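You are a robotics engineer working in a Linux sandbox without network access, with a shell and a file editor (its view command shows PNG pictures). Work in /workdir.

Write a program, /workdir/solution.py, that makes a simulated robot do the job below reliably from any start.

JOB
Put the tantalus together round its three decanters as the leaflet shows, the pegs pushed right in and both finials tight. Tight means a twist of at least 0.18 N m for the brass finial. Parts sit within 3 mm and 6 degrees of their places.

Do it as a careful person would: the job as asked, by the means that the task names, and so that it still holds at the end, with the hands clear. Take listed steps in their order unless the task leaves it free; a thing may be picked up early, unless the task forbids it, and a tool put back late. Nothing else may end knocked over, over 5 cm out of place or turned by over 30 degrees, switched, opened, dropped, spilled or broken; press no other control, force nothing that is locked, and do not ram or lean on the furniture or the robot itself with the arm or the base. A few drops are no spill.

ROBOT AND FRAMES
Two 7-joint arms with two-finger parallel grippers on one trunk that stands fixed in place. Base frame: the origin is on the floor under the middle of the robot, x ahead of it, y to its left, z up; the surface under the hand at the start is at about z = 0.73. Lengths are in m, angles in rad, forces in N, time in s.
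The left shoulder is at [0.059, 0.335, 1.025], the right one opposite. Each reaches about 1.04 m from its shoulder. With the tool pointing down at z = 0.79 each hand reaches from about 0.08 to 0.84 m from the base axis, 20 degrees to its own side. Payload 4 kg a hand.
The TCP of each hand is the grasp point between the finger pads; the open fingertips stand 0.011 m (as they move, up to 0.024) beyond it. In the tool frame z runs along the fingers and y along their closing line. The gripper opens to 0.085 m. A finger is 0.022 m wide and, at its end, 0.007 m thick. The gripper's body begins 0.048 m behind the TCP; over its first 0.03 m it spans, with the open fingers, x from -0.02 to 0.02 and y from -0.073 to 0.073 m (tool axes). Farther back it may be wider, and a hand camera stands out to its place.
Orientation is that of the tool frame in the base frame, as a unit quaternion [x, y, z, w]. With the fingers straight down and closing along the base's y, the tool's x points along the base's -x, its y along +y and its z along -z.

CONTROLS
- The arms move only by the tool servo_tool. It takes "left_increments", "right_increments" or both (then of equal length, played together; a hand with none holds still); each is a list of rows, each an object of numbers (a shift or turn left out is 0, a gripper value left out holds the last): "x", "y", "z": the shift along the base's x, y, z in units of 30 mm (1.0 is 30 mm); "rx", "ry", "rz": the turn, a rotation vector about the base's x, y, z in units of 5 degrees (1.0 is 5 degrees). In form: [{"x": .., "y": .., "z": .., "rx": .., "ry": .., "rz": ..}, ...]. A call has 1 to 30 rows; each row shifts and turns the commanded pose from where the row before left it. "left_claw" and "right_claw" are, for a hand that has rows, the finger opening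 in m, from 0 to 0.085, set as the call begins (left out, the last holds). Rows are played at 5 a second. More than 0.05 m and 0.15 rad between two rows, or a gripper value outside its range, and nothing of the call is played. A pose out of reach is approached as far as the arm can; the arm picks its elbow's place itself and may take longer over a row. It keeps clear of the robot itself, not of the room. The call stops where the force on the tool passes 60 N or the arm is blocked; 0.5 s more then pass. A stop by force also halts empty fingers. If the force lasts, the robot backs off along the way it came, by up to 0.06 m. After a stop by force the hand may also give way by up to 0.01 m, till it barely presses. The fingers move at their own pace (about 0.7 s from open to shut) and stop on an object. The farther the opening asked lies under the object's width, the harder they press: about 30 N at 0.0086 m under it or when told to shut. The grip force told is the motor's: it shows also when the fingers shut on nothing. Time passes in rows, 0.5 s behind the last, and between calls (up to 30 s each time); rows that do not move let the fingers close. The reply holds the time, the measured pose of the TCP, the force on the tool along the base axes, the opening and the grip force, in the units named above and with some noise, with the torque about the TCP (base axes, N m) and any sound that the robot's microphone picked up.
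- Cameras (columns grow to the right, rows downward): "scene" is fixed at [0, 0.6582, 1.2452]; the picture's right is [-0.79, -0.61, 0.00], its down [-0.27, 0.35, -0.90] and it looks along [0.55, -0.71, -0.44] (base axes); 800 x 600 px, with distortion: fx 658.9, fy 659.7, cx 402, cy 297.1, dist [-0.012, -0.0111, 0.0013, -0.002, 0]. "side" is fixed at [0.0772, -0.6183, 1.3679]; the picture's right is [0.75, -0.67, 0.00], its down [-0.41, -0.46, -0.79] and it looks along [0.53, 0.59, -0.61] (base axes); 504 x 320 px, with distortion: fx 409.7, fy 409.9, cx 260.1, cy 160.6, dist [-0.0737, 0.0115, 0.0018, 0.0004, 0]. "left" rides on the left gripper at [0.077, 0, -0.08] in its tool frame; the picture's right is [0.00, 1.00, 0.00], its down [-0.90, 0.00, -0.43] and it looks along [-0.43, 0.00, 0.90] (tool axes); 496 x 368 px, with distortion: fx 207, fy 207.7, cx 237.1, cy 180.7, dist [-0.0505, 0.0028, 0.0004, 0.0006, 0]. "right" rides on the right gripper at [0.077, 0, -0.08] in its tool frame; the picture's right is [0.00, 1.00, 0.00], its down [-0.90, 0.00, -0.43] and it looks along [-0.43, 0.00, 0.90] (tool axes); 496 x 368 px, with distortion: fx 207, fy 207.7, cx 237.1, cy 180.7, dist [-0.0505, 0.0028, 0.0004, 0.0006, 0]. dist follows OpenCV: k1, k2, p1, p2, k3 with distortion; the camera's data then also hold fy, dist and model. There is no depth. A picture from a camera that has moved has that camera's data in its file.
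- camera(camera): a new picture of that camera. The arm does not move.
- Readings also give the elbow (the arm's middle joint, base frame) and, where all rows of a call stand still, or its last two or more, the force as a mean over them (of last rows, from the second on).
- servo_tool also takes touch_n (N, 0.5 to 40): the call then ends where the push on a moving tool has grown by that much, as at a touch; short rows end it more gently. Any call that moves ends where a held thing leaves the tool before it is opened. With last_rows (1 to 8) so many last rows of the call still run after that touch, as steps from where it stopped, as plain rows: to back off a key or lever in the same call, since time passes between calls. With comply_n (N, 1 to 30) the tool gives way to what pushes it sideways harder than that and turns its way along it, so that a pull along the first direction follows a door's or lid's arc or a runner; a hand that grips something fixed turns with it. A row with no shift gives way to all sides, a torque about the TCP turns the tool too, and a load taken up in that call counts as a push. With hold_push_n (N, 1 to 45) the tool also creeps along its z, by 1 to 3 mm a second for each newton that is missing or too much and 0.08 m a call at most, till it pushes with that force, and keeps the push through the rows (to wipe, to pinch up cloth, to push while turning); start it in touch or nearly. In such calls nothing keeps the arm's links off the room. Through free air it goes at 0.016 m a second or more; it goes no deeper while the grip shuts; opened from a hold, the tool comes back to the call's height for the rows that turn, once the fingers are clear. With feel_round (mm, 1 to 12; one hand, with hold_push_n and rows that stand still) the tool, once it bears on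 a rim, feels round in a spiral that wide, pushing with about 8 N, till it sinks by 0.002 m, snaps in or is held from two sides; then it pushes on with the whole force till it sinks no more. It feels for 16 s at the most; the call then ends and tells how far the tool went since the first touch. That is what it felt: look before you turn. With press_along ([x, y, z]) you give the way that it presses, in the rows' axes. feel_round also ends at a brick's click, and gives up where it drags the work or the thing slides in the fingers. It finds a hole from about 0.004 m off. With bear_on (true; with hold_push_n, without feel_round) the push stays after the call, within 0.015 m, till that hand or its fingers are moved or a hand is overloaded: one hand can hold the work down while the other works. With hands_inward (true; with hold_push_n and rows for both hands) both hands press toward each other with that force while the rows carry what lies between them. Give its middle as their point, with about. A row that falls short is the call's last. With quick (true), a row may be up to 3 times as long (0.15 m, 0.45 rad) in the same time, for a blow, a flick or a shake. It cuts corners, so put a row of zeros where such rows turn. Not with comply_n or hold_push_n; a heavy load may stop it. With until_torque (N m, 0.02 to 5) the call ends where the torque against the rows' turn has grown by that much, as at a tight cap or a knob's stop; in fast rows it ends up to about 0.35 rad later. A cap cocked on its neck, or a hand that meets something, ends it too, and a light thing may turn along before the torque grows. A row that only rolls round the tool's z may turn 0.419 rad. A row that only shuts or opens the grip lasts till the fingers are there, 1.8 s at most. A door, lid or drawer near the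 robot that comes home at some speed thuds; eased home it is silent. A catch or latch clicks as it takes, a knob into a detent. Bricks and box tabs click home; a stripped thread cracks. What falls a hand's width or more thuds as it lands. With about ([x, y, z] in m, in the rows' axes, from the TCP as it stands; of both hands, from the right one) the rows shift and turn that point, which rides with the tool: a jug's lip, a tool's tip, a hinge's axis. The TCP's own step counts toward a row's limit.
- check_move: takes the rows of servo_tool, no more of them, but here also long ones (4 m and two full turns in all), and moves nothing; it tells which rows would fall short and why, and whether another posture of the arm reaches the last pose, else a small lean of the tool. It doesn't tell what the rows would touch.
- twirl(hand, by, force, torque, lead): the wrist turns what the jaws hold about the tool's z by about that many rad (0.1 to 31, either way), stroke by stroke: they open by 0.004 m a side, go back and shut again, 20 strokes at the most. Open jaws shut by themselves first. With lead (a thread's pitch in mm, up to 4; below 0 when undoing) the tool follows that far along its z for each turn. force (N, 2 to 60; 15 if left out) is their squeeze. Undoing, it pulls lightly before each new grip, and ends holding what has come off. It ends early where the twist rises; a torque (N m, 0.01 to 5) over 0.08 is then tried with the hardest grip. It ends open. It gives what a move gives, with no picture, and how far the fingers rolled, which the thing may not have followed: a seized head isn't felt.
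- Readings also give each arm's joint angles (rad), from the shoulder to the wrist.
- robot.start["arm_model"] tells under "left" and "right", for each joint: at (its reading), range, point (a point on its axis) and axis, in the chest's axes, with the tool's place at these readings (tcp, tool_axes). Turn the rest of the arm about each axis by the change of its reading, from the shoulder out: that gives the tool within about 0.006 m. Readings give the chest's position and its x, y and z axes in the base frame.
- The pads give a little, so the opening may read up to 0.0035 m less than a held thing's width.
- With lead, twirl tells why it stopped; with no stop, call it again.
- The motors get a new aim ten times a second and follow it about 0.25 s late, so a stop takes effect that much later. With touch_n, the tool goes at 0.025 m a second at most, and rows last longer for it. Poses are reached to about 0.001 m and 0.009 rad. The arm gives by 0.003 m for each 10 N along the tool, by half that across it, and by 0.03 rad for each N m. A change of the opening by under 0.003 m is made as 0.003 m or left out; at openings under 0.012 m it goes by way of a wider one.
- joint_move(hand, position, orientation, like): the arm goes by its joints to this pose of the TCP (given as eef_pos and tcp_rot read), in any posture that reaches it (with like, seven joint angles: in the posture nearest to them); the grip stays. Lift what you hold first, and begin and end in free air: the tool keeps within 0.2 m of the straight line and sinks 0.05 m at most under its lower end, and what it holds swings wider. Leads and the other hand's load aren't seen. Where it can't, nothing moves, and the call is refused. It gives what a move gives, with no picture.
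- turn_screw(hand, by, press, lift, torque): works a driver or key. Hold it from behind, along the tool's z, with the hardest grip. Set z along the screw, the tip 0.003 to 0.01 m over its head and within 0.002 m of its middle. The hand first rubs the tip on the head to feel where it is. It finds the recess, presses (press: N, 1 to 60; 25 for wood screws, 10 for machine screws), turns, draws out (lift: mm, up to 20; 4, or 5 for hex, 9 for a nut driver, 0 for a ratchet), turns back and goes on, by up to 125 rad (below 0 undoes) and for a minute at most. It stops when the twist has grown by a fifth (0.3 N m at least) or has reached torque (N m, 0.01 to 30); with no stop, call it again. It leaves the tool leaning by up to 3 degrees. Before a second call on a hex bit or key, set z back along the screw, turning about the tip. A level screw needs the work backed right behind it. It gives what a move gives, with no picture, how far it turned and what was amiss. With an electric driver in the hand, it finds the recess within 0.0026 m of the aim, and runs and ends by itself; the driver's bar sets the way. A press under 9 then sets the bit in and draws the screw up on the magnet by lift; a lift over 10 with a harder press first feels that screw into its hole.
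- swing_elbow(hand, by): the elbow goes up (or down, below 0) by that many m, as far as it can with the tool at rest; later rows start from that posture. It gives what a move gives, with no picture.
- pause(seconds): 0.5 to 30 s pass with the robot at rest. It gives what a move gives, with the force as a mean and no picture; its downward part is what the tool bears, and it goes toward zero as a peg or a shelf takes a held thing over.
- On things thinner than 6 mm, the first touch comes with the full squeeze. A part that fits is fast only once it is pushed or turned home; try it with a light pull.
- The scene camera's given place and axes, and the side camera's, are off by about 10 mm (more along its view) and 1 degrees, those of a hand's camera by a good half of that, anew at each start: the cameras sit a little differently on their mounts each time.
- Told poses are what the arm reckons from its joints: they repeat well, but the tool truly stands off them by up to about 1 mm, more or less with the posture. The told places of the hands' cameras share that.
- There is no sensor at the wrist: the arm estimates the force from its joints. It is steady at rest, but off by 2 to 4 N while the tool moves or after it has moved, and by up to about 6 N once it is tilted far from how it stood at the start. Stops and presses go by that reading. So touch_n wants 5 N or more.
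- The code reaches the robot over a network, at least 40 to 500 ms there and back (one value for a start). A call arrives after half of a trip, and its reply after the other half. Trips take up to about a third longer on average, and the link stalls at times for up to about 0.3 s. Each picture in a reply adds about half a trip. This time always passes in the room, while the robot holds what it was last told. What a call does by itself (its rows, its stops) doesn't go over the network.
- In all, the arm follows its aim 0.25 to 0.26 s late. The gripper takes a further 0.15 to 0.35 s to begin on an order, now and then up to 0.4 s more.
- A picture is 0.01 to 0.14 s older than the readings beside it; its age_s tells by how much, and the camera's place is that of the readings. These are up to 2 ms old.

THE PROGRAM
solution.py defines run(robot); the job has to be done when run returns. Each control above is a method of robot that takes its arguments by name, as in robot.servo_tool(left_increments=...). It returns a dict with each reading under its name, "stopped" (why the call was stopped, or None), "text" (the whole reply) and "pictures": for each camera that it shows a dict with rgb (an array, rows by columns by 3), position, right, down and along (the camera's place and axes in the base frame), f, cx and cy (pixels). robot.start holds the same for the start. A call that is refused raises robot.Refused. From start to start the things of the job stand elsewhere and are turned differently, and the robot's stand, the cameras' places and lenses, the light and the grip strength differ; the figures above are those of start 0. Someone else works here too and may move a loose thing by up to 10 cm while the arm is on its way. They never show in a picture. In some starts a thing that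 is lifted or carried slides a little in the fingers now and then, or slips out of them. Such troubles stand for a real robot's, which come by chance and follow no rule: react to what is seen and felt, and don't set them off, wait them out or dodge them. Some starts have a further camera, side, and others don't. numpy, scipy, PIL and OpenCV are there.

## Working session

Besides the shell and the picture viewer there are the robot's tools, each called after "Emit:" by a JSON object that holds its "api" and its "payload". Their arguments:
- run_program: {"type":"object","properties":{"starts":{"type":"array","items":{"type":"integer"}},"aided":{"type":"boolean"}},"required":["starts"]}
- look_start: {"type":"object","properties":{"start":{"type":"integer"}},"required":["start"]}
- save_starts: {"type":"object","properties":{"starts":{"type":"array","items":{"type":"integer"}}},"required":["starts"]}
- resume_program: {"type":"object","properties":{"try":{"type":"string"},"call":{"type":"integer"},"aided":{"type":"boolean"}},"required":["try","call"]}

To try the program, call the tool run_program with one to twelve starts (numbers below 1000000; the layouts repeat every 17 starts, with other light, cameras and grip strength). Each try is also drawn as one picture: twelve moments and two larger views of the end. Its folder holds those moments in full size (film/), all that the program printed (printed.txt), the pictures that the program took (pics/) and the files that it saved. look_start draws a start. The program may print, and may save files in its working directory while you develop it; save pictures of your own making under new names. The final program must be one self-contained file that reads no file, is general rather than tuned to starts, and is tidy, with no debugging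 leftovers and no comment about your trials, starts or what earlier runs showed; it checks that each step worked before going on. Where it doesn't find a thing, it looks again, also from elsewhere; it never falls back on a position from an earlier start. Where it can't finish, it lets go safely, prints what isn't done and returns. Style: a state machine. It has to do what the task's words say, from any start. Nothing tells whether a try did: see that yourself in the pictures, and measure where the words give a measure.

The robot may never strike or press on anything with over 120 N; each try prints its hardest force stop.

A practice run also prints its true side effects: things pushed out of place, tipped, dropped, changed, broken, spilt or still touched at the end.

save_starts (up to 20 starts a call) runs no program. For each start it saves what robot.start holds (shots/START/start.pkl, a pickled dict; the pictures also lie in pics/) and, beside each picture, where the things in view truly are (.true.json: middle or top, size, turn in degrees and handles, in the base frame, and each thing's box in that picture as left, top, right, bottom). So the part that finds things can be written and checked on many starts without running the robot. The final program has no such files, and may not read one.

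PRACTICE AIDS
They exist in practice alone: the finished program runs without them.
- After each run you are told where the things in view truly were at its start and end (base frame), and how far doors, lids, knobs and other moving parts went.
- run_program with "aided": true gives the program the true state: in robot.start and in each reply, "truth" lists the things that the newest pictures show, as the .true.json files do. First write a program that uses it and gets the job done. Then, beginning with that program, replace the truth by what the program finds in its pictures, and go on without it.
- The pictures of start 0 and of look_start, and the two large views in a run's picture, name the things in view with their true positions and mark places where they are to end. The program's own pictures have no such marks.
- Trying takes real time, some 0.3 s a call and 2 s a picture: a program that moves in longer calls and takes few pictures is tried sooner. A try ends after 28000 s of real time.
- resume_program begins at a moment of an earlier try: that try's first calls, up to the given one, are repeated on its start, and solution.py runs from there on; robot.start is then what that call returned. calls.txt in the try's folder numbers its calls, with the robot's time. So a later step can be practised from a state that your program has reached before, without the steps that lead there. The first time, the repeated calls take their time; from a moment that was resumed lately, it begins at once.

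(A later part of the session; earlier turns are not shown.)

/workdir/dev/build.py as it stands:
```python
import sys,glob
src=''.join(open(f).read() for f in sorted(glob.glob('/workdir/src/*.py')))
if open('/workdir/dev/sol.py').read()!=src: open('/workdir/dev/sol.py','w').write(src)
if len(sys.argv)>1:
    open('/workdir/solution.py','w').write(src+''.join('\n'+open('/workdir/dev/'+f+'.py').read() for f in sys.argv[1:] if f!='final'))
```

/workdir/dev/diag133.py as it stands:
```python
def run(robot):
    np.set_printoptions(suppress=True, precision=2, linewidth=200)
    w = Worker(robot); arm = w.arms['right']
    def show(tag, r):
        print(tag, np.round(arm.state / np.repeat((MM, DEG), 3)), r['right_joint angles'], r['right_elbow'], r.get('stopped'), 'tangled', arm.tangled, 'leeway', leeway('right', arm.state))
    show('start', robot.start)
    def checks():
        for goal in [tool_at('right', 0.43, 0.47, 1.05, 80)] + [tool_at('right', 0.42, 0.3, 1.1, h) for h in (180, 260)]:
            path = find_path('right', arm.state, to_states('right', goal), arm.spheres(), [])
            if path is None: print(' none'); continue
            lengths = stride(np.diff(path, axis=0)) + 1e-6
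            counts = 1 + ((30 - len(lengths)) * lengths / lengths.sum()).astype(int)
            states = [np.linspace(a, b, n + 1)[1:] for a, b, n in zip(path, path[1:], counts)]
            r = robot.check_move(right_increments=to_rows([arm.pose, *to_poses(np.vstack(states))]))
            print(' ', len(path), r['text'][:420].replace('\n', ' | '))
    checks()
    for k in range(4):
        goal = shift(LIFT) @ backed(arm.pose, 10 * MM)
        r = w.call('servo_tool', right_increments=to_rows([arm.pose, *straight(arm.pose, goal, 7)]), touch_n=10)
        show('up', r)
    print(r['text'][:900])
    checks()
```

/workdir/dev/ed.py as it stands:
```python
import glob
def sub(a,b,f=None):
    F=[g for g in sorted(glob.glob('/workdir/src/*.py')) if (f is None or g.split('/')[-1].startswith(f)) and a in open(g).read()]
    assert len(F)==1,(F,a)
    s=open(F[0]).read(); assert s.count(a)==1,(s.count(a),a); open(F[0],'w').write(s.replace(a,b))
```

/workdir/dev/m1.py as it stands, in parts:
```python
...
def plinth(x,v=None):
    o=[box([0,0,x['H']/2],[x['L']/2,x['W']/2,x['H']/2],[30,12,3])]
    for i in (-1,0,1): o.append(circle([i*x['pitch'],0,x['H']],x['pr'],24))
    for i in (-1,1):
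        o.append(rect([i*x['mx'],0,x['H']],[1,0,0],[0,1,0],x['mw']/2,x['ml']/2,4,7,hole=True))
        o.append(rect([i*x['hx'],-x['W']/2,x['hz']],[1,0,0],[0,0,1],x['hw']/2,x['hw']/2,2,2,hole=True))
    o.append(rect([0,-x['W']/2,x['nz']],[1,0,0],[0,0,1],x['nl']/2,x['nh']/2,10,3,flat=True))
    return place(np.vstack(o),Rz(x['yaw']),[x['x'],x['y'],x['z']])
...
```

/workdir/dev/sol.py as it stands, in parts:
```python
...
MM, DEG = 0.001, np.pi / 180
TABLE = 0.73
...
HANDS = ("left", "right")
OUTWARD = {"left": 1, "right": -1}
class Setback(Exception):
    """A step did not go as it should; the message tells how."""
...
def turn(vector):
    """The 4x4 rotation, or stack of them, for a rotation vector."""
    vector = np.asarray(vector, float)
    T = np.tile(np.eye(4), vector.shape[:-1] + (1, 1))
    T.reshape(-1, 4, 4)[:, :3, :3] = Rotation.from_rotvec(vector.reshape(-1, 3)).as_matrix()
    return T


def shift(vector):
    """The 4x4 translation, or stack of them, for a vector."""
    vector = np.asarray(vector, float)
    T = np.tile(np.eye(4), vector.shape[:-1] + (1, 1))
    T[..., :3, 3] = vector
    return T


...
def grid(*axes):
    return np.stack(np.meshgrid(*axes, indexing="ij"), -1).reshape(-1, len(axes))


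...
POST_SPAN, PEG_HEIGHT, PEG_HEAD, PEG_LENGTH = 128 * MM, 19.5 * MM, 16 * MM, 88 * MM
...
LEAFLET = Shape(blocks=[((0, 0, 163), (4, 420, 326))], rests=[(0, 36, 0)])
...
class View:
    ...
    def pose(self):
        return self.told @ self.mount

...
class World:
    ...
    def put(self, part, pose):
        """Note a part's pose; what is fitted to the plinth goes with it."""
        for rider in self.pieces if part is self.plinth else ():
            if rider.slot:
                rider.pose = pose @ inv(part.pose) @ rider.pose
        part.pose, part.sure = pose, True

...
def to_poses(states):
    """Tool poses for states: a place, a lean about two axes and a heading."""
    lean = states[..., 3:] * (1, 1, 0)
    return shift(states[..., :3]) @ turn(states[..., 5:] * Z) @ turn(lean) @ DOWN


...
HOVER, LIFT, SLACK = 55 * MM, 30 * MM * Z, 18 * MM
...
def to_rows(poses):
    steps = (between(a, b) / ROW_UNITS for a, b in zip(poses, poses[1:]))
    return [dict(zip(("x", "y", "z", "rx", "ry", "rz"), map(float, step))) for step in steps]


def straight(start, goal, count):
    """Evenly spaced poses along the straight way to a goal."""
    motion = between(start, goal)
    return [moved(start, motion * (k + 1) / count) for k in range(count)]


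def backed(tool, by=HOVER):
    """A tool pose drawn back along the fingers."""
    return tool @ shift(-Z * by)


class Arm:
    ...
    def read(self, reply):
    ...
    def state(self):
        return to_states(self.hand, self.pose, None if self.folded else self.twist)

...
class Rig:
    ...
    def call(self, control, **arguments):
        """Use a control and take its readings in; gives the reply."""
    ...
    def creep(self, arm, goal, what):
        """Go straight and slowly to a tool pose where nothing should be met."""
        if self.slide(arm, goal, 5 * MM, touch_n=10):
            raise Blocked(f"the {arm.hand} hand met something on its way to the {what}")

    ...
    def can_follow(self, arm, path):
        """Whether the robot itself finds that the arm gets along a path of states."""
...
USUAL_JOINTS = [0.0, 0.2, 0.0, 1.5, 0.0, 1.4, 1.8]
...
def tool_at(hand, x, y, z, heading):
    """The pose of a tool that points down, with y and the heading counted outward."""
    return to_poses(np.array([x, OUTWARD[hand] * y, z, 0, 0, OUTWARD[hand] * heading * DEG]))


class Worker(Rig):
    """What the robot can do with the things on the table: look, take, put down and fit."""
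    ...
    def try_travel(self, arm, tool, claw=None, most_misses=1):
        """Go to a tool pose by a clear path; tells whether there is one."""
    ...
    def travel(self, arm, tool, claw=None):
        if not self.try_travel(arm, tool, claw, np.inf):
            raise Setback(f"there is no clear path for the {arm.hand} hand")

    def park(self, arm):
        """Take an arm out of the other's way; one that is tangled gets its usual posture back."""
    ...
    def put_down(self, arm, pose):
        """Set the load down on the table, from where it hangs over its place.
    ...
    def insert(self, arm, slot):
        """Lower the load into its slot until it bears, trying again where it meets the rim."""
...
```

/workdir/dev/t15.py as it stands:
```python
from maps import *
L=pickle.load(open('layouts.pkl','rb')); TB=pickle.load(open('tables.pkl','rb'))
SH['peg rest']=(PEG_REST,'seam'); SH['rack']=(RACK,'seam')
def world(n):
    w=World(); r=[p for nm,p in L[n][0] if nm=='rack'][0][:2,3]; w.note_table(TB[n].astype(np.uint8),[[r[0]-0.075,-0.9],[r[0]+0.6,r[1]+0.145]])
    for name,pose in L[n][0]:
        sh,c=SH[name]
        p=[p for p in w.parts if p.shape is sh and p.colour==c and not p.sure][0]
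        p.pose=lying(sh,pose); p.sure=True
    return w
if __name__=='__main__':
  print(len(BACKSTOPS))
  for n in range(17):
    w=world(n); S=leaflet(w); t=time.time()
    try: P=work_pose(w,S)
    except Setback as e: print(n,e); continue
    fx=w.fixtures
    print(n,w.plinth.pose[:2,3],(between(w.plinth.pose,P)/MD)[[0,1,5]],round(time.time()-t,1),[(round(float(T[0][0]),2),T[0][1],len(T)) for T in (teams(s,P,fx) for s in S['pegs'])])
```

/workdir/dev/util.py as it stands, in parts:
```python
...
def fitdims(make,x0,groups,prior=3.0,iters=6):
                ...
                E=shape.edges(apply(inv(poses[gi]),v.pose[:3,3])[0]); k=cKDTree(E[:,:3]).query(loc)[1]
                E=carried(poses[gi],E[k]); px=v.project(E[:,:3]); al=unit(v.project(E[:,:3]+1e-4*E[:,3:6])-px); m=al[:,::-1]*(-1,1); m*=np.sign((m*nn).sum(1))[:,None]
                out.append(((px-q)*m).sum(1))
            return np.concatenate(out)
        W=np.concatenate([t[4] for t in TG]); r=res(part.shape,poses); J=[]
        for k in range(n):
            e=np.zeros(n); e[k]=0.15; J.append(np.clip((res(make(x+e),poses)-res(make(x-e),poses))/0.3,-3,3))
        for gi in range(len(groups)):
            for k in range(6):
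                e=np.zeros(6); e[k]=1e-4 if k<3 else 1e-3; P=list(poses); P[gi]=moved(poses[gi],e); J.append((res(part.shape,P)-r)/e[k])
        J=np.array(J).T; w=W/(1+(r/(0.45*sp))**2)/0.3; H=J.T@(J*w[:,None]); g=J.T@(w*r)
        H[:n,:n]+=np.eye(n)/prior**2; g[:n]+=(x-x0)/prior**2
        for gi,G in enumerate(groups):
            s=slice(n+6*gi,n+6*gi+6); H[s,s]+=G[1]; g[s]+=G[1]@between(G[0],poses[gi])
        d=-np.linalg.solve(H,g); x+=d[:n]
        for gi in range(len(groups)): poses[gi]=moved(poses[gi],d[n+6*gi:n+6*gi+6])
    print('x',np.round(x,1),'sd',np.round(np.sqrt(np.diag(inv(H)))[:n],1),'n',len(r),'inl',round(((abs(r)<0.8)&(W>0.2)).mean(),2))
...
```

Emit:
{"api": "resume_program", "payload": {"try": "039_start133", "call": 212}}

```text
start 133: the program crashed; ended at 360 s after 0 calls; force stops 0; side effects: none; picture: runs/040_start133/film.png
truly, at the start (base frame, m): tantalus plinth middle [0.568, 0.032, 0.747], turned -90.0 degrees; green decanter middle [0.656, 0.328, 0.797], turned 51.0 degrees; green stopper middle [0.422, 0.109, 0.756], turned 30.0 degrees; red decanter middle [0.474, 0.252, 0.797], turned -118.0 degrees; red stopper middle [0.44, 0.177, 0.756], turned -4.0 degrees; blue decanter middle [0.529, 0.354, 0.797], turned -37.0 degrees; blue stopper middle [0.554, 0.267, 0.756], turned -116.0 degrees; locking bar middle [0.663, 0.102, 0.759], turned 94.0 degrees; end post middle [0.529, -0.163, 0.753], turned 95.0 degrees; brass peg middle [0.385, 0.068, 0.746], turned 90.0 degrees; end post middle [0.617, -0.245, 0.753], turned 100.0 degrees; brass peg middle [0.385, 0.012, 0.746], turned 90.0 degrees; brass finial middle [0.391, -0.08, 0.743], turned 101.0 degrees; brass finial middle [0.433, -0.243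, 0.743], turned 109.0 degrees
truly, at the end (base frame, m): tantalus plinth middle [0.568, 0.033, 0.747], turned -91.0 degrees; green decanter middle [0.656, 0.328, 0.797], turned 51.0 degrees; green stopper middle [0.422, 0.109, 0.756], turned 30.0 degrees; red decanter middle [0.474, 0.252, 0.797], turned -118.0 degrees; red stopper middle [0.44, 0.177, 0.756], turned -4.0 degrees; blue decanter middle [0.529, 0.354, 0.797], turned -37.0 degrees; blue stopper middle [0.554, 0.267, 0.756], turned -116.0 degrees; locking bar middle [0.445, -0.435, 0.759], turned -60.0 degrees; end post middle [0.57, 0.161, 0.842], turned 89.0 degrees; brass peg middle [0.385, 0.068, 0.746], turned 90.0 degrees; end post middle [0.567, -0.096, 0.842], turned 89.0 degrees; brass peg middle [0.385, 0.012, 0.746], turned 90.0 degrees; brass finial middle [0.391, -0.08, 0.743], turned 101.0 degrees; brass finial middle [0.433, -0.243, 0.743], turned 109.0 degrees; tantalus leaflet middle [0.848, -0.044, 0.863], turned -93.0 degrees
Traceback (most recent call last):
  File "solution.py", line 2532, in run
    w = Worker(robot); arm = w.arms['right']
  File "solution.py", line 1688, in __init__
    super().__init__(robot)
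    ~~~~~~~~~~~~~~~~^^^^^^^
  File "solution.py", line 1527, in __init__
    self.arms = {hand: Arm(hand, robot.start) for hand in HANDS}
                       ~~~^^^^^^^^^^^^^^^^^^^
  File "solution.py", line 1494, in __init__
    self.camera_in_tool = inv(self.pose) @ camera_pose(start["pictures"][hand])
                                                       ~~~~~~~~~~~~~~~~~^^^^^^
KeyError: 'left'
```

```bash
cd /workdir && python3 - <<'E'
s=open('dev/diag133.py').read()
s=s.replace("    w = Worker(robot);","    robot.start['pictures'] = {h: dict(position=[0,0,0], right=X, down=Y, along=Z) for h in HANDS}\n    w = Worker(robot);")
s=s.replace("for k in range(4):","for k in range(6):")
s+='''    for by in (0.3, -0.1):
        try: r = w.call('swing_elbow', hand='right', by=by); show('swing', r)
        except Setback as e: print(e)
'''
open('dev/diag133.py','w').write(s)
E
cat dev/sol.py dev/diag133.py > solution.py
```

```text
(no output)
```

Emit:
{"api": "resume_program", "payload": {"try": "039_start133", "call": 212}}

```text
start 133: the program ran to its end; ended at 374 s after 14 calls; force stops 0; side effects: none; picture: runs/041_start133/film.png
truly, at the start (base frame, m): tantalus plinth middle [0.568, 0.032, 0.747], turned -90.0 degrees; green decanter middle [0.656, 0.328, 0.797], turned 51.0 degrees; green stopper middle [0.422, 0.109, 0.756], turned 30.0 degrees; red decanter middle [0.474, 0.252, 0.797], turned -118.0 degrees; red stopper middle [0.44, 0.177, 0.756], turned -4.0 degrees; blue decanter middle [0.529, 0.354, 0.797], turned -37.0 degrees; blue stopper middle [0.554, 0.267, 0.756], turned -116.0 degrees; locking bar middle [0.663, 0.102, 0.759], turned 94.0 degrees; end post middle [0.529, -0.163, 0.753], turned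 95.0 degrees; brass peg middle [0.385, 0.068, 0.746], turned 90.0 degrees; end post middle [0.617, -0.245, 0.753], turned 100.0 degrees; brass peg middle [0.385, 0.012, 0.746], turned 90.0 degrees; brass finial middle [0.391, -0.08, 0.743], turned 101.0 degrees; brass finial middle [0.433, -0.243, 0.743], turned 109.0 degrees
truly, at the end (base frame, m): tantalus plinth middle [0.568, 0.033, 0.747], turned -91.0 degrees; green decanter middle [0.656, 0.328, 0.797], turned 51.0 degrees; green stopper middle [0.422, 0.109, 0.756], turned 30.0 degrees; red decanter middle [0.474, 0.252, 0.797], turned -118.0 degrees; red stopper middle [0.44, 0.177, 0.756], turned -4.0 degrees; blue decanter middle [0.529, 0.354, 0.797], turned -37.0 degrees; blue stopper middle [0.554, 0.267, 0.756], turned -116.0 degrees; locking bar middle [0.445, -0.435, 0.759], turned -60.0 degrees; end post middle [0.57, 0.161, 0.842], turned 89.0 degrees; brass peg middle [0.385, 0.068, 0.746], turned 90.0 degrees; end post middle [0.567, -0.096, 0.842], turned 89.0 degrees; brass peg middle [0.385, 0.012, 0.746], turned 90.0 degrees; brass finial middle [0.391, -0.08, 0.743], turned 101.0 degrees; brass finial middle [0.433, -0.243, 0.743], turned 109.0 degrees; tantalus leaflet middle [0.848, -0.044, 0.863], turned -93.0 degrees
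p [464. -94. 988.  -0. -75. 359.] [1.728, 0.686, 0.801, 2.485, -1.035, -0.838, 3.011] [0.025, -0.0619, 1.347] None tangled True leeway 0.29777730382324574
up [ 460.  -94. 1003.    0.  -75.  359.] [1.799, 0.651, 0.881, 2.482, -1.058, -0.792, 3.07] [0.0091, -0.076, 1.3572] None tangled True leeway 0.3136300835619681
up [ 460.  -94. 1003.   -0.  -75.  359.] [1.799, 0.651, 0.881, 2.482, -1.058, -0.792, 3.07] [0.009, -0.0759, 1.3559] None tangled True leeway 0.3180847750291387
time: 371.9
left_eef_pos: [0.4296, 0.4692, 1.0508]
left_tcp_rot: [-0.645, 0.764, 0.0, -0.001]
left_force: [1.4, -0.2, 0.8]
left_moment: [0.02, 0.36, 0.05]
left_width: 0.0851
left_finger_force: 0.1
left_joint angles: [-0.637, 0.236, -0.347, 1.588, 0.08, 1.332, 2.018]
left_elbow: [0.1341, 0.3921, 1.434]
right_eef_pos: [0.4601, -0.0941, 1.0028]
right_tcp_rot: [0.004, 0.792, -0.004, 0.611]
right_force: [0.4, -2.0, -1.2]
right_moment: [0.09, -0.19, 0.41]
right_width: 0.0392
right_finger_force: 0.1
right_joint angles: [1.799, 0.651, 0.881, 2.482, -1.058, -0.792, 3.07]
right_elbow: [0.009, -0.0759, 1.3559]
right hand out of reach, approached as far as the arm can: row 1 (row 1: the arm would meet the robot's body; short by 0.005 m and 0.0 rad)
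right joints allow a turn about the tool's z of: [6.283, 0.0]
chest position: [-0.0001, -0.0001, 1.0247]
chest axes: [[1.0, 0.0, 0.0], [0.0, 1.0, 0.0], [
  2 right hand would fall short: row 1, 2, 3, 4, 5, 6, 7, 8, 9, 10, 11, 12, 13, 14, 15, 16, 17, 18, 19, 20, 21, 22, 24, 27, 29, 30 (row 1: the arm would meet the robot's body; short by 0.013 m and 0.07 rad; another posture of the arm reaches the last pose)
  2 right hand would fall short: row 1, 2, 3, 4, 5, 6, 7, 8, 9, 10, 11, 12, 13, 14, 15, 16, 17, 18, 19, 20, 21, 22, 23, 24, 25, 26, 27, 28, 29 (row 1: the arm would meet the robot's body; short by 0.008 m and 0.122 rad; another posture of the arm reaches the last pose)
  3 right hand would fall short: row 1, 2, 3, 4, 5, 6, 7, 8, 9, 10, 11, 12, 13, 14, 15, 16, 17, 18, 19, 20, 21, 22, 23, 24, 25, 26, 27, 28, 29 (row 1: the arm would meet the robot's body; short by 0.01 m and 0.175 rad; another posture of the arm reaches the last pose)
swing [ 460.  -94. 1003.   -0.  -75.  359.] [1.799, 0.651, 0.881, 2.482, -1.058, -0.792, 3.07] [0.0088, -0.076, 1.3572] None tangled True leeway 0.318382866178262
swing [ 460.  -94. 1003.   -0.  -75.  359.] [1.799, 0.651, 0.881, 2.482, -1.058, -0.792, 3.07] [0.0088, -0.076, 1.3572] None tangled True leeway 0.318382866178262
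```

```bash
cd /workdir && head -9 runs/041_start133/printed.txt | cut -c1-400; grep -h -B3 "JOINT_MOVE" runs/0[23]*/log.txt | grep " go " | cut -c1-170 | head -50; grep -c JOINT_MOVE runs/0[23]*/log.txt | grep -v ":0" | wc -l
```

```text
start [503. -94. 860.   0. -75. 359.] [1.782, 1.428, 1.063, 2.402, -0.473, -0.628, 1.979] [-0.019, 0.0799, 1.079] None tangled True leeway 0.6862787732965859
  2 right hand would fall short: row 9, 10, 11, 12, 13, 14, 15, 16, 17, 18, 19, 20, 21, 22, 23, 24, 25, 26, 27, 28 (row 9: the arm would meet the robot's body; short by 0.015 m and 0.07 rad; another posture of the arm reaches the last pose)
  2 right hand would fall short: row 3, 4, 5, 6, 7, 8, 9, 10, 11, 12, 13, 14, 15, 16, 17, 18, 19, 20, 21, 22, 23, 24, 25, 26, 27, 28, 29, 30 (row 3: the arm would meet the robot's body; short by 0.005 m and 0.052 rad; another posture of the arm reaches the last pose)
  2 right hand would fall short: row 3, 4, 5, 6, 7, 8, 9, 10, 11, 12, 13, 14, 15, 16, 17, 18, 19, 20, 21, 22, 23, 24, 25, 26, 27, 28, 29, 30 (row 3: joint 7 at its end (1 is at the shoulder); short by 0.013 m and 0.192 rad; another posture of the arm reaches the last pose)
up [493. -95. 892.  -0. -75. 359.] [1.758, 1.239, 1.005, 2.442, -0.606, -0.681, 2.243] [-0.006, 0.064, 1.1573] None tangled True leeway 0.5064386991705907
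up [483. -95. 924.  -0. -75. 359.] [1.653, 0.97, 0.796, 2.466, -0.853, -0.838, 2.646] [0.0389, 0.0189, 1.2591] None tangled True leeway 0.37634510774926755
up [474. -94. 956.   0. -75. 359.] [1.655, 0.812, 0.754, 2.482, -0.949, -0.864, 2.843] [0.041, -0.0221, 1.3112] None tangled True leeway 0.3050042297495202
up [464. -94. 988.  -0. -75. 359.] [1.728, 0.686, 0.801, 2.485, -1.035, -0.838, 3.011] [0.025, -0.0619, 1.347] None tangled True leeway 0.29777730382324574
up [ 460.  -94. 1003.    0.  -75.  359.] [1.799, 0.651, 0.881, 2.482, -1.058, -0.792, 3.07] [0.0091, -0.076, 1.3572] None tangled True leeway 0.3136300835619681
 259    356   go r [ 419 -300 1101    0    0  180] n2 7s twist 212/162 bend 1.48 q [1.196, 0.51, 1.773, 1.593, -0.506, 1.648, 0.565]
 303    488   go r [ 421 -300 1100    0    0  180] n3 6s twist 184/162 bend 1.48 q [0.869, 0.141, 0.929, 1.581, -0.113, 1.475, 0.065]
 323    484   go r [ 421 -300 1100    0    0  180] n3 6s twist 180/175 bend 1.47 q [0.496, 0.119, 0.483, 1.571, -0.058, 1.47, -0.007]
 144    266   go r [ 419 -300 1100    0    0  180] n2 5s twist 189/175 bend 1.46 q [1.086, 0.19, 1.234, 1.593, -0.183, 1.485, 0.161]
 140    210   go r [ 420 -301 1100    0    0  180] n3 4s twist 162/174 bend 1.46 q [2.152, -0.243, 1.85, 1.592, 0.241, 1.485, -0.319]
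1060   1823    go r [ 419 -301 1102    0    0  180] n3 8s twist 188/174 bend 1.47 q [1.075, 0.182, 1.211, 1.588, -0.171, 1.489, 0.14]
 169    250   go r [ 420 -299 1100    0    0  180] n2 4s twist 188/174 bend 1.46 q [1.08, 0.183, 1.211, 1.593, -0.173, 1.48, 0.14]
1013   1677    go r [ 421 -300 1101    0    0  180] n3 8s twist 186/174 bend 1.46 q [0.997, 0.161, 1.094, 1.587, -0.145, 1.477, 0.103]
 997   1849    go r [ 420 -300 1100    0    0  180] n3 8s twist 188/175 bend 1.46 q [1.047, 0.176, 1.171, 1.592, -0.166, 1.478, 0.133]
 231    347   go r [ 420 -300 1100    0    0  180] n3 6s twist 148/174 bend 1.47 q [2.108, -0.424, 1.564, 1.587, 0.429, 1.564, -0.552]
 983   1680    go r [ 419 -301 1100    0    0  180] n3 8s twist 189/175 bend 1.46 q [1.079, 0.19, 1.23, 1.592, -0.185, 1.489, 0.159]
 152    274   go r [ 420 -299 1099    0    0  180] n2 5s twist 189/174 bend 1.46 q [1.103, 0.201, 1.257, 1.592, -0.19, 1.487, 0.161]
 932   1998    go r [ 418 -299 1099    0    0  180] n3 9s twist 186/174 bend 1.46 q [1.038, 0.164, 1.145, 1.599, -0.154, 1.473, 0.113]
 568    881   go l [ 419  299 1100    0    0  180] n2 6s twist 314/186 bend 1.46 q [1.094, 0.731, 1.983, 1.59, 2.456, -1.826, -2.339]
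1027   1770    go r [ 419 -301 1100    0    0  180] n2 7s twist 187/175 bend 1.46 q [0.998, 0.164, 1.107, 1.59, -0.15, 1.48, 0.117]
 974   1302   go l [ 422  299 1101    0    0  100] n3 5s twist 120/106 bend 1.46 q [-0.785, 0.265, -1.129, 1.532, 0.246, 1.492, 1.052]
1998   3030    go r [ 420 -300 1099    0    0  180] n2 8s twist 188/174 bend 1.46 q [1.044, 0.182, 1.176, 1.59, -0.173, 1.484, 0.136]
1150   2010    go r [ 419 -300 1100    0    0  180] n2 7s twist 186/174 bend 1.46 q [1.019, 0.161, 1.119, 1.592, -0.145, 1.475, 0.105]
 954   1975    go r [ 420 -300 1099    0    0  180] n3 9s twist 188/175 bend 1.46 q [1.038, 0.176, 1.166, 1.592, -0.169, 1.48, 0.143]
1078   2099    go r [ 422 -301 1100    0    0  180] n2 7s twist 186/174 bend 1.46 q [0.977, 0.166, 1.082, 1.585, -0.148, 1.478, 0.108]
 196    318    go r [ 419 -300 1100    0    0  180] n2 4s twist 46/174 bend 1.47 q [1.1, 0.726, 1.976, 1.588, 2.463, -1.817, -2.344]
1100   1950    go r [ 421 -299 1101    0    0  180] n3 8s twist 187/174 bend 1.46 q [1.014, 0.175, 1.129, 1.583, -0.161, 1.484, 0.119]
1058   1962    go r [ 421 -300 1099    0    0  180] n3 8s twist 190/175 bend 1.46 q [1.093, 0.213, 1.265, 1.587, -0.206, 1.494, 0.182]
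 155    300   go r [ 420 -300 1101    0    0  180] n2 9s twist 308/174 bend 1.47 q [-0.841, 0.731, -1.838, 1.534, -2.428, -1.775, 2.234]
1024   2135    go r [ 420 -300 1099    0    0  180] n3 10s twist 187/174 bend 1.46 q [1.038, 0.173, 1.157, 1.592, -0.161, 1.478, 0.126]
 147    231   go r [ 418 -299 1100    0    0  180] n2 5s twist 187/174 bend 1.46 q [1.058, 0.175, 1.176, 1.592, -0.162, 1.482, 0.127]
 219    344   go r [ 419 -299 1099    0    0  180] n2 8s twist 190/174 bend 1.46 q [1.114, 0.206, 1.276, 1.592, -0.199, 1.491, 0.171]
1089   1930    go r [ 422 -299 1101    0    0  180] n2 7s twist 187/174 bend 1.47 q [1.012, 0.175, 1.124, 1.581, -0.159, 1.484, 0.12]
 156    281   go r [ 420 -300 1100    0    0  180] n2 4s twist 191/174 bend 1.47 q [1.126, 0.22, 1.311, 1.588, -0.215, 1.497, 0.194]
 309    517   go r [ 418 -300 1101    0    0  180] n2 4s twist 182/175 bend 1.46 q [0.759, 0.117, 0.784, 1.588, -0.084, 1.466, 0.033]
1050   1885    go r [ 421 -300 1100    0    0  180] n2 7s twist 187/174 bend 1.46 q [1.007, 0.171, 1.122, 1.588, -0.161, 1.48, 0.119]
 703   1204   go l [ 430  470 1050    0    0   80] n3 5s twist 59/60 bend 1.33 q [-0.368, 0.22, -0.005, 1.593, 0.0, 1.332, 2.107]
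 706   1209   go r [ 421 -300 1100    0    0  260] n2 5s twist 69/-106 bend 1.47 q [-0.45, 0.168, -0.639, 1.536, -3.042, -1.477, -1.937]
 919   2000    go r [ 419 -301 1100    0    0  180] n2 8s twist 187/174 bend 1.46 q [1.052, 0.173, 1.169, 1.593, -0.155, 1.477, 0.127]
1073   1913    go r [ 419 -301 1099    0    0  180] n3 8s twist 187/174 bend 1.46 q [1.021, 0.166, 1.131, 1.595, -0.154, 1.477, 0.115]
 135    267   go r [ 420 -300 1100    0    0  180] n2 5s twist 190/175 bend 1.46 q [1.103, 0.199, 1.264, 1.592, -0.194, 1.487, 0.173]
 161    275   go r [ 421 -300 1100    0    0  180] n2 4s twist 191/175 bend 1.46 q [1.108, 0.218, 1.292, 1.588, -0.215, 1.496, 0.197]
 197    406   go r [ 418 -299 1100    0    0  180] n2 9s twist 222/175 bend 1.46 q [1.129, 0.663, 1.92, 1.593, -0.634, 1.768, 0.735]
1030   2011    go l [ 420  299 1099    0    0  180] n2 10s twist 198/186 bend 1.46 q [-0.749, 0.241, -1.056, 1.539, 0.211, 1.484, -0.316]
1119   2342    go r [ 420 -301 1099    0    0  180] n3 9s twist 187/175 bend 1.46 q [1.019, 0.166, 1.133, 1.593, -0.155, 1.471, 0.122]
1282   2341    go r [ 419 -300 1100    0    0  180] n3 9s twist 189/174 bend 1.46 q [1.084, 0.188, 1.23, 1.592, -0.183, 1.487, 0.15]
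 941   1840    go r [ 420 -300 1100    0    0  180] n3 9s twist 187/174 bend 1.46 q [1.021, 0.169, 1.133, 1.59, -0.155, 1.478, 0.115]
 150    298   go r [ 419 -300 1100    0    0  180] n2 5s twist 191/175 bend 1.47 q [1.119, 0.216, 1.297, 1.588, -0.208, 1.499, 0.188]
1032   2104    go r [ 421 -300 1100    0    0  180] n2 9s twist 187/174 bend 1.46 q [1.044, 0.178, 1.164, 1.59, -0.162, 1.478, 0.127]
 234    388   go r [ 419 -300 1100    0    0  180] n2 8s twist 221/175 bend 1.46 q [1.138, 0.646, 1.902, 1.592, -0.618, 1.749, 0.716]
1050   1861    go r [ 421 -300 1099    0    0  180] n3 8s twist 189/175 bend 1.45 q [1.093, 0.195, 1.246, 1.593, -0.194, 1.482, 0.164]
 202    342   go r [ 420 -300 1100    0    0  180] n2 4s twist 182/174 bend 1.47 q [0.771, 0.129, 0.806, 1.58, -0.094, 1.473, 0.035]
1026   1845   go r [ 419 -300 1100    0    0  180] n2 7s twist 186/174 bend 1.46 q [1.042, 0.162, 1.141, 1.593, -0.145, 1.473, 0.106]
1686   2820    go r [ 430 -470 1050    0    0  280] n2 4s twist 298/300 bend 1.32 q [-0.565, 0.229, -0.255, 1.595, 0.061, 1.323, 2.053]
1688   2824    go l [ 420  300 1100    0    0  180] n2 4s twist 202/186 bend 1.46 q [-0.841, 0.3, -1.225, 1.538, 0.283, 1.503, -0.389]
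71
```

```bash
cd /workdir && cat > dev/diag133.py <<'E'


def run(robot):
    np.set_printoptions(suppress=True, precision=2, linewidth=200)
    robot.start['pictures'] = {h: dict(position=[0,0,0], right=X, down=Y, along=Z) for h in HANDS}
    w = Worker(robot); arm = w.arms['right']
    def show(tag, r):
        print(tag, np.round(arm.state / np.repeat((MM, DEG), 3)), r['right_joint angles'], r.get('stopped'))
    def table():
        for z in (1.10, 1.17):
            for share in (1, 0.5):
                out = []
                for x in (0.42, 0.52, 0.62):
                    row = ''
                    for y in (0.1, -0.1, -0.25, -0.4):
                        a = arm.state; b = a.copy(); b[:3] = x, y, z; b[3:5] *= share
                        m = a.copy(); m[2] = max(a[2], 0.97)
                        row += 'Y' if w.can_follow(arm, np.array([a, m, b])) else '.'
                    out.append(row)
                print(z, share, ' '.join(out), end=' | ')
        print()
    table()
    for k in range(5):
        goal = shift(LIFT) @ backed(arm.pose, 10 * MM)
        r = w.call('servo_tool', right_increments=to_rows([arm.pose, *straight(arm.pose, goal, 7)]), touch_n=10)
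    show('up', r)
    table()
    high = tool_at(arm.hand, 0.44, 0.33, 1.11, 80)
    for k in range(4):
        try:
            r = w.call("joint_move", hand=arm.hand, position=high[:3, 3].tolist(), like=USUAL_JOINTS, orientation=Rotation.from_matrix(high[:3, :3]).as_quat().tolist())
            show('jm', r); break
        except Setback as e: print(e)
E
cat dev/sol.py dev/diag133.py > solution.py
```

```text
(no output)
```

Emit:
{"api": "resume_program", "payload": {"try": "039_start133", "call": 212}}

```text
start 133: the program ran to its end; ended at 390 s after 102 calls; force stops 0; side effects: none; picture: runs/042_start133/film.png
truly, at the start (base frame, m): tantalus plinth middle [0.568, 0.032, 0.747], turned -90.0 degrees; green decanter middle [0.656, 0.328, 0.797], turned 51.0 degrees; green stopper middle [0.422, 0.109, 0.756], turned 30.0 degrees; red decanter middle [0.474, 0.252, 0.797], turned -118.0 degrees; red stopper middle [0.44, 0.177, 0.756], turned -4.0 degrees; blue decanter middle [0.529, 0.354, 0.797], turned -37.0 degrees; blue stopper middle [0.554, 0.267, 0.756], turned -116.0 degrees; locking bar middle [0.663, 0.102, 0.759], turned 94.0 degrees; end post middle [0.529, -0.163, 0.753], turned 95.0 degrees; brass peg middle [0.385, 0.068, 0.746], turned 90.0 degrees; end post middle [0.617, -0.245, 0.753], turned 100.0 degrees; brass peg middle [0.385, 0.012, 0.746], turned 90.0 degrees; brass finial middle [0.391, -0.08, 0.743], turned 101.0 degrees; brass finial middle [0.433, -0.243, 0.743], turned 109.0 degrees
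truly, at the end (base frame, m): tantalus plinth middle [0.568, 0.033, 0.747], turned -91.0 degrees; green decanter middle [0.656, 0.328, 0.797], turned 51.0 degrees; green stopper middle [0.422, 0.109, 0.756], turned 30.0 degrees; red decanter middle [0.474, 0.252, 0.797], turned -118.0 degrees; red stopper middle [0.44, 0.177, 0.756], turned -4.0 degrees; blue decanter middle [0.529, 0.354, 0.797], turned -37.0 degrees; blue stopper middle [0.554, 0.267, 0.756], turned -116.0 degrees; locking bar middle [0.445, -0.435, 0.759], turned -60.0 degrees; end post middle [0.57, 0.161, 0.842], turned 89.0 degrees; brass peg middle [0.385, 0.068, 0.746], turned 90.0 degrees; end post middle [0.567, -0.096, 0.842], turned 89.0 degrees; brass peg middle [0.385, 0.012, 0.746], turned 90.0 degrees; brass finial middle [0.391, -0.08, 0.743], turned 101.0 degrees; brass finial middle [0.433, -0.243, 0.743], turned 109.0 degrees
1.1 1 .... .... .YY. | 1.1 0.5 ..Y. .YY. .YYY | 1.17 1 .... ..Y. .YY. | 1.17 0.5 ..Y. .YY. .YY. | 
up [ 459.  -94. 1003.    0.  -75.  359.] [1.799, 0.651, 0.878, 2.484, -1.061, -0.794, 3.07] None
1.1 1 .... .... .YY. | 1.1 0.5 ..Y. ..Y. ..YY | 1.17 1 .... ..Y. ..Y. | 1.17 0.5 .... ..Y. ..Y. | 
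jm [ 440. -330. 1110.   -0.    0.  280.] [-0.01, 0.161, -0.003, 1.477, -0.002, 1.506, 1.754] None
```

```bash
cd /workdir && cp backup/solution_039_final.py solution.py; cat runs/02[6-9]_*/printed.txt runs/03[0156789]_*/printed.txt | grep -E "^[a-z_ ]+: " | sed -E 's/(left|right) (hand|wrist|arm)/X \2/; s/(green|red|blue) //' | cut -c1-110 | sort | uniq -c | sort -rn | head -60; ls -d runs/02[6-9]_* runs/03[0156789]_* | wc -l
```

```text
     34 survey: not found: finial
     15 stoppers: the stopper does not go in
     13 recover: there is no clear path for the X hand
     12 survey: not found: stopper
     12 move_plinth: the X arm fell short of its goal
     10 decanters: the X wrist has folded over on the way
      9 move_plinth: the hands don't get at the peg
      8 decanters: there is no clear path for the X hand
      8 bar: the bar is not where it was
      7 posts: the post is not where it was
      7 finials: the finial slipped out of the fingers
      6 make_room: the bar slipped out of the fingers
      5 survey: not found: peg
      5 posts: the post slipped out of the fingers
      5 make_room: the bar is not where it was
      4 pegs: the peg is not seen in its place
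      3 stoppers: the stopper is not seen in its place
      3 stoppers: the stopper does not hang where it seems to
      3 pegs: the hands don't get at the peg
      3 bar: the bar slipped out of the fingers
      2 stoppers: the stopper is not where it was
      2 stoppers: the fingers did not get the stopper
      2 posts: joint_move was refused: it found no way there; nothing moved
      2 pegs: the stopper is not where it was
      2 pegs: the peg slipped out of the fingers
      2 pegs: the other hand does not get behind the plinth
      2 move_plinth: the plinth is not where it was
      2 finials: the hands don't get at the finial
      2 finials: the grip shut on nothing
      2 finials: the finial is not where it was
      2 finials: the finial does not go in
      2 decanters: the decanter slipped out of the fingers
      1 stoppers: the stopper slipped out of the fingers
      1 stoppers: the hands don't get at the stopper
      1 review: the X arm fell short of its goal
      1 recover: joint_move was refused: it found no way there; nothing moved
      1 posts: the post is not seen in its place
      1 posts: the post does not go in
      1 posts: the hands don't get at the post
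      1 posts: the X wrist has folded over on the way
      1 pegs: there is no clear path for the X hand
      1 pegs: the stopper slipped out of the fingers
      1 pegs: the peg sits awry in the fingers
      1 pegs: the peg is not where it was
      1 pegs: the finial is not where it was
      1 pegs: the X arm fell short of its goal
      1 pegs: stopped in row 3 (X hand): the force on the tool passed its limit at 79 N (the readings are from after t
      1 pegs: stopped in row 3 (X hand): the force on the tool passed its limit at 73 N (the readings are from after t
      1 move_plinth: there is no clear path for the X hand
      1 move_plinth: the stopper is not where it was
      1 move_plinth: the finial slipped out of the fingers
      1 move_plinth: the decanter slipped out of the fingers
      1 make_room: the fingers did not get the bar
      1 giving up: there is no clear path for the X hand
      1 finials: the finial does not hang where it seems to
      1 finials: the X arm fell short of its goal
      1 decanters: the decanter is not seen in its place
      1 bar: the fingers did not get the bar
      1 bar: the bar does not sit right
      1 bar: the bar does not go in
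78
```

```bash
cd /workdir && for d in runs/02[6-9]_* runs/03[0156789]_*; do grep -E "^[a-z_ ]+: " $d/printed.txt | uniq -c | awk -v d=$d '$1>=3{print d, $0}' | cut -c1-140; done; cat dev/mock.py | head -120
```

```text
runs/026_start42       3 pegs: the hands don't get at the peg
runs/026_start42       4 survey: not found: peg
runs/026_start43      12 move_plinth: the left arm fell short of its goal
runs/028_start60      15 stoppers: the blue stopper does not go in
runs/031_start115      11 survey: not found: finial
runs/036_start69      12 survey: not found: red stopper
runs/037_start109      12 survey: not found: finial
runs/037_start69       5 move_plinth: the hands don't get at the peg
runs/038_start120       4 decanters: the left wrist has folded over on the way
runs/038_start123      11 survey: not found: finial
runs/039_start133      12 recover: there is no clear path for the right hand
from t15 import *
import traceback
class Refused(Exception): pass
class Fake:
    Refused=Refused
    def __init__(s,n):
        s.start=pickle.load(open(f'/workdir/shots/{n}/start.pkl','rb')); s.t=0; s.calls=0
        s.pose={h:toolof(s.start,h) for h in HANDS}; s.w={h:0.085 for h in HANDS}
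        s.tw={h:np.pi-OUTWARD[h]*s.start[h+'_joint angles'][6] for h in HANDS}; s.want=None; s.worst=1; s.f={h:np.zeros(3) for h in HANDS}
    def reply(s,stopped=None):
        r={'stopped':stopped,'time':s.t}
        for h in HANDS:
            r[h+'_eef_pos']=s.pose[h][:3,3]; r[h+'_tcp_rot']=Rotation.from_matrix(s.pose[h][:3,:3]).as_quat(); r[h+'_width']=s.w[h]
            r[h+'_joint angles']=[1,1,0,1,1,1]+[(np.pi-s.tw[h])*OUTWARD[h]]; r[h+'_force']=s.f[h]
        return r
    def servo_tool(s,**k):
        s.calls+=1; n=0
        for h in HANDS:
            rows=k.get(h+'_increments',[]); assert len(rows)<=30
            if h+'_increments' in k: assert rows
            t=0
            for row in rows:
                m=np.array([row.get(a,0) for a in ('x','y','z','rx','ry','rz')])*ROW_UNITS
                if norm(m[:3])>0.05 or norm(m[3:])>0.15: raise Refused(f'row {m}')
                s.pose[h]=moved(s.pose[h],m); s.tw[h]=wound(posture(h,s.pose[h])[3],s.tw[h])
                t+=max(0.2,norm(m[:3])/0.025 if 'touch_n' in k else 0)
                s.worst=min(s.worst,leeway(h,to_states(h,s.pose[h],s.tw[h])))
            n=max(n,t)
            if h+'_claw' in k: s.w[h]=k[h+'_claw'] or s.want or 0
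        s.t+=n+0.8
        return s.reply()
    def swing_elbow(s,**k): return s.reply()
    def check_move(s,**k):
        for v in k.values(): assert len(v)<=30
        s.t+=0.3; return {}
    def twirl(s,hand,by,**k): s.t+=by*5; s.w[hand]=0.038; return {'fingers rolled':by,**s.reply('the twist at the wrist rose to the torque asked for' if by>5 else None)}
class Mock(Job):
    def __init__(s,n,verbose):
        s.n=n; super().__init__(Fake(n)); s.world=world(n); s.steps=leaflet(s.world); s.v=verbose; s.legs=[]; s.world.follow_up=lambda part,*a:(part.pose,1); s.world.reorient=lambda *a:1
    def survey(s):
        for p in s.world.parts: p.sure=True
        return 'make_room'
    def see(s,arm): s.robot.t+=0.5; return None
    def spot(s,part,views,within=0): pass
    def seek(s): return s.survey()
    def track(s,arm,view): pass
    def locate(s,slot,views): return slot.place(s.world.plinth.pose)
    def measure(s,slot,views):
        if slot.part.shape is FINIAL and getattr(s,'tight',0): slot.out=0
        slot.part.pose=s.locate(slot,views)@shift(Z*np.sign(slot.depth)*slot.out)
        return slot.out
    def tighten(s,slot): s.tight=1; super().tighten(slot); s.tight=0
    def check(s):
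        s.look_round(s.world.plinth.centre+0.1*Z,0.2); return 'finish'
    def lower(s,arm,goal): s.slide(arm,goal,4*MM,touch_n=7); return True
    def push(s,arm,ahead,distance,limit,stay=None):
        d=distance-(7*MM if limit>25 or limit==20 else 6*MM if limit==22 else 0)
        s.slide(arm,shift(ahead*d)@arm.pose); s.robot.t+=d/0.002; return d,limit+1 if limit>21 else 10
    def take(s,arm,part,leg):
        s.robot.want=leg.width
        s.legs.append(f"{part.name.split()[-1][:3]}{arm.hand[0].upper()}{'*' if leg.stop is not None else ''}")
        if s.v: print('  take',part.name,arm.hand,(to_states(arm.hand,leg.take)/MD).round(),'->',(to_states(arm.hand,leg.leave)/MD).round(),'stop' if leg.stop is not None else '',round(s.robot.t),round(time.time()-T0))
        try: super().take(arm,part,leg)
        finally: s.robot.want=None
    def move_plinth(s):
        s.robot.want=None; return super().move_plinth()
if __name__=='__main__':
    ns=[int(a) for a in sys.argv[1:] if a!='v']
    for n in ns:
        T0=time.time(); m=Mock(n,'v' in sys.argv)
        try: m.run()
        except Exception: print(traceback.format_exc(limit=-1)[-200:])
        print(f'== {n}: sim {m.robot.t:.0f} s, calls {m.robot.calls}, cpu {time.time()-T0:.0f}, leeway {m.robot.worst:.2f}',' '.join(m.legs),dict(m.setbacks),flush=True)
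```

```bash
cd /workdir/dev && cat > /tmp/p2.py <<'E'
import sys; sys.path.insert(0,'/workdir/dev')
from ed import sub
sub('''        for _ in range(6):
            if arm.pose[2, 3] > 1.09 or any(self.try_travel(arm, tool_at(arm.hand, 0.42, 0.3, 1.1, heading))
                                            for heading in (180, 100, 260, 40, 320)):
                self.call("joint_move", hand=arm.hand, position=high[:3, 3].tolist(), like=USUAL_JOINTS,
                          orientation=Rotation.from_matrix(high[:3, :3]).as_quat().tolist())
                break
            self.creep(arm, shift(LIFT) @ backed(arm.pose, 10 * MM), "free air")
        self.travel(arm, parked)
''','''        self.rise(arm)
        self.call("joint_move", hand=arm.hand, position=high[:3, 3].tolist(), like=USUAL_JOINTS,
                  orientation=Rotation.from_matrix(high[:3, :3]).as_quat().tolist())
        self.travel(arm, parked)

    def rise(self, arm):
        """Get a hand up into free air: pointing down if it can, else leaning, else as far as it goes."""
        down = [tool_at(arm.hand, 0.42, 0.3, 1.1, heading) for heading in (180, 100, 260, 40, 320)]
        leaning = [to_poses(np.r_[x, OUTWARD[arm.hand] * y, 1.15, arm.state[3:] * (share, share, 1)])
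                   for x, share, y in grid((0.52, 0.62), (0.5, 1), (0.25, 0.1))]
        for _ in range(12):
            height = arm.pose[2, 3]
            if height > 1.09 or any(self.try_travel(arm, tool) for tool in down + leaning):
                return
            self.creep(arm, shift(LIFT) @ backed(arm.pose, 10 * MM), "free air")
            if arm.pose[2, 3] < height + 5 * MM:
                break
        if arm.pose[2, 3] < 1.0:
            raise Setback(f"the {arm.hand} hand does not get up into free air")
''')
sub('''                return self.put_down(arm, pose)
        raise Setback(f"there is no place''','''                return self.put_down(arm, pose)
        if arm.tangled:
            self.park(arm)
        raise Setback(f"there is no place''')
E
python3 /tmp/p2.py && cd /workdir && python3 dev/build.py && cat > dev/diag133.py <<'E'


def run(robot):
    import time
    np.set_printoptions(suppress=True, precision=2, linewidth=200)
    robot.start['pictures'] = {h: dict(position=[0,0,0], right=X, down=Y, along=Z) for h in HANDS}
    w = Worker(robot); arm = w.arms['right']; W = w.world
    W.put(W.plinth, shift((0.568, 0.033, TABLE)) @ turn(Z * -91 * DEG))
    for p, x in zip(W.posts, (-POST_SPAN, POST_SPAN)): W.put(p, W.plinth.pose @ shift((x, 0, 7 * MM)))
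    for p, xy in zip(W.decanters, ((0.656, 0.328), (0.474, 0.252), (0.529, 0.354))): W.put(p, shift((*xy, TABLE)))
    W.put(W.fixtures[0], shift((0.848, -0.044, TABLE)) @ LEAFLET.rests[0])
    W.put(W.lamps, shift((0.26, 0.55, TABLE)))
    f = Worker.call
    def call(s, control, **k):
        r = f(s, control, **k); print(control, np.round(arm.state / np.repeat((MM, DEG), 3)), r['right_joint angles'], r.get('stopped'), round(time.process_time(), 1)); return r
    Worker.call = call
    for _ in range(4):
        try: w.park(arm); break
        except Setback as e: print(e)
E
cat dev/sol.py dev/diag133.py > solution.py
```

```text
(no output)
```

Emit:
{"api": "resume_program", "payload": {"try": "039_start133", "call": 212}}

```text
start 133: the program ran to its end; ended at 374 s after 10 calls; force stops 0; side effects: none; picture: runs/043_start133/film.png
truly, at the start (base frame, m): tantalus plinth middle [0.568, 0.032, 0.747], turned -90.0 degrees; green decanter middle [0.656, 0.328, 0.797], turned 51.0 degrees; green stopper middle [0.422, 0.109, 0.756], turned 30.0 degrees; red decanter middle [0.474, 0.252, 0.797], turned -118.0 degrees; red stopper middle [0.44, 0.177, 0.756], turned -4.0 degrees; blue decanter middle [0.529, 0.354, 0.797], turned -37.0 degrees; blue stopper middle [0.554, 0.267, 0.756], turned -116.0 degrees; locking bar middle [0.663, 0.102, 0.759], turned 94.0 degrees; end post middle [0.529, -0.163, 0.753], turned 95.0 degrees; brass peg middle [0.385, 0.068, 0.746], turned 90.0 degrees; end post middle [0.617, -0.245, 0.753], turned 100.0 degrees; brass peg middle [0.385, 0.012, 0.746], turned 90.0 degrees; brass finial middle [0.391, -0.08, 0.743], turned 101.0 degrees; brass finial middle [0.433, -0.243, 0.743],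 turned 109.0 degrees
truly, at the end (base frame, m): tantalus plinth middle [0.568, 0.033, 0.747], turned -91.0 degrees; green decanter middle [0.656, 0.328, 0.797], turned 51.0 degrees; green stopper middle [0.422, 0.109, 0.756], turned 30.0 degrees; red decanter middle [0.474, 0.252, 0.797], turned -118.0 degrees; red stopper middle [0.44, 0.177, 0.756], turned -4.0 degrees; blue decanter middle [0.529, 0.354, 0.797], turned -37.0 degrees; blue stopper middle [0.554, 0.267, 0.756], turned -116.0 degrees; locking bar middle [0.445, -0.435, 0.759], turned -60.0 degrees; end post middle [0.57, 0.161, 0.842], turned 89.0 degrees; brass peg middle [0.385, 0.068, 0.746], turned 90.0 degrees; end post middle [0.567, -0.096, 0.842], turned 89.0 degrees; brass peg middle [0.385, 0.012, 0.746], turned 90.0 degrees; brass finial middle [0.391, -0.08, 0.743], turned 101.0 degrees; brass finial middle [0.433, -0.243, 0.743], turned 109.0 degrees
servo_tool [ 520. -250. 1149.    0.  -38.  360.] [2.576, 0.122, 2.466, 1.817, 0.007, 0.77, 3.002] None 0.5
joint_move [ 440. -330. 1110.    0.    0.  280.] [-0.042, 0.159, -0.044, 1.478, 0.005, 1.503, 1.74] None 0.5
servo_tool [ 430. -470. 1049.   -0.   -0.  280.] [-0.3, 0.218, 0.079, 1.599, -0.014, 1.33, 2.131] None 0.5
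```

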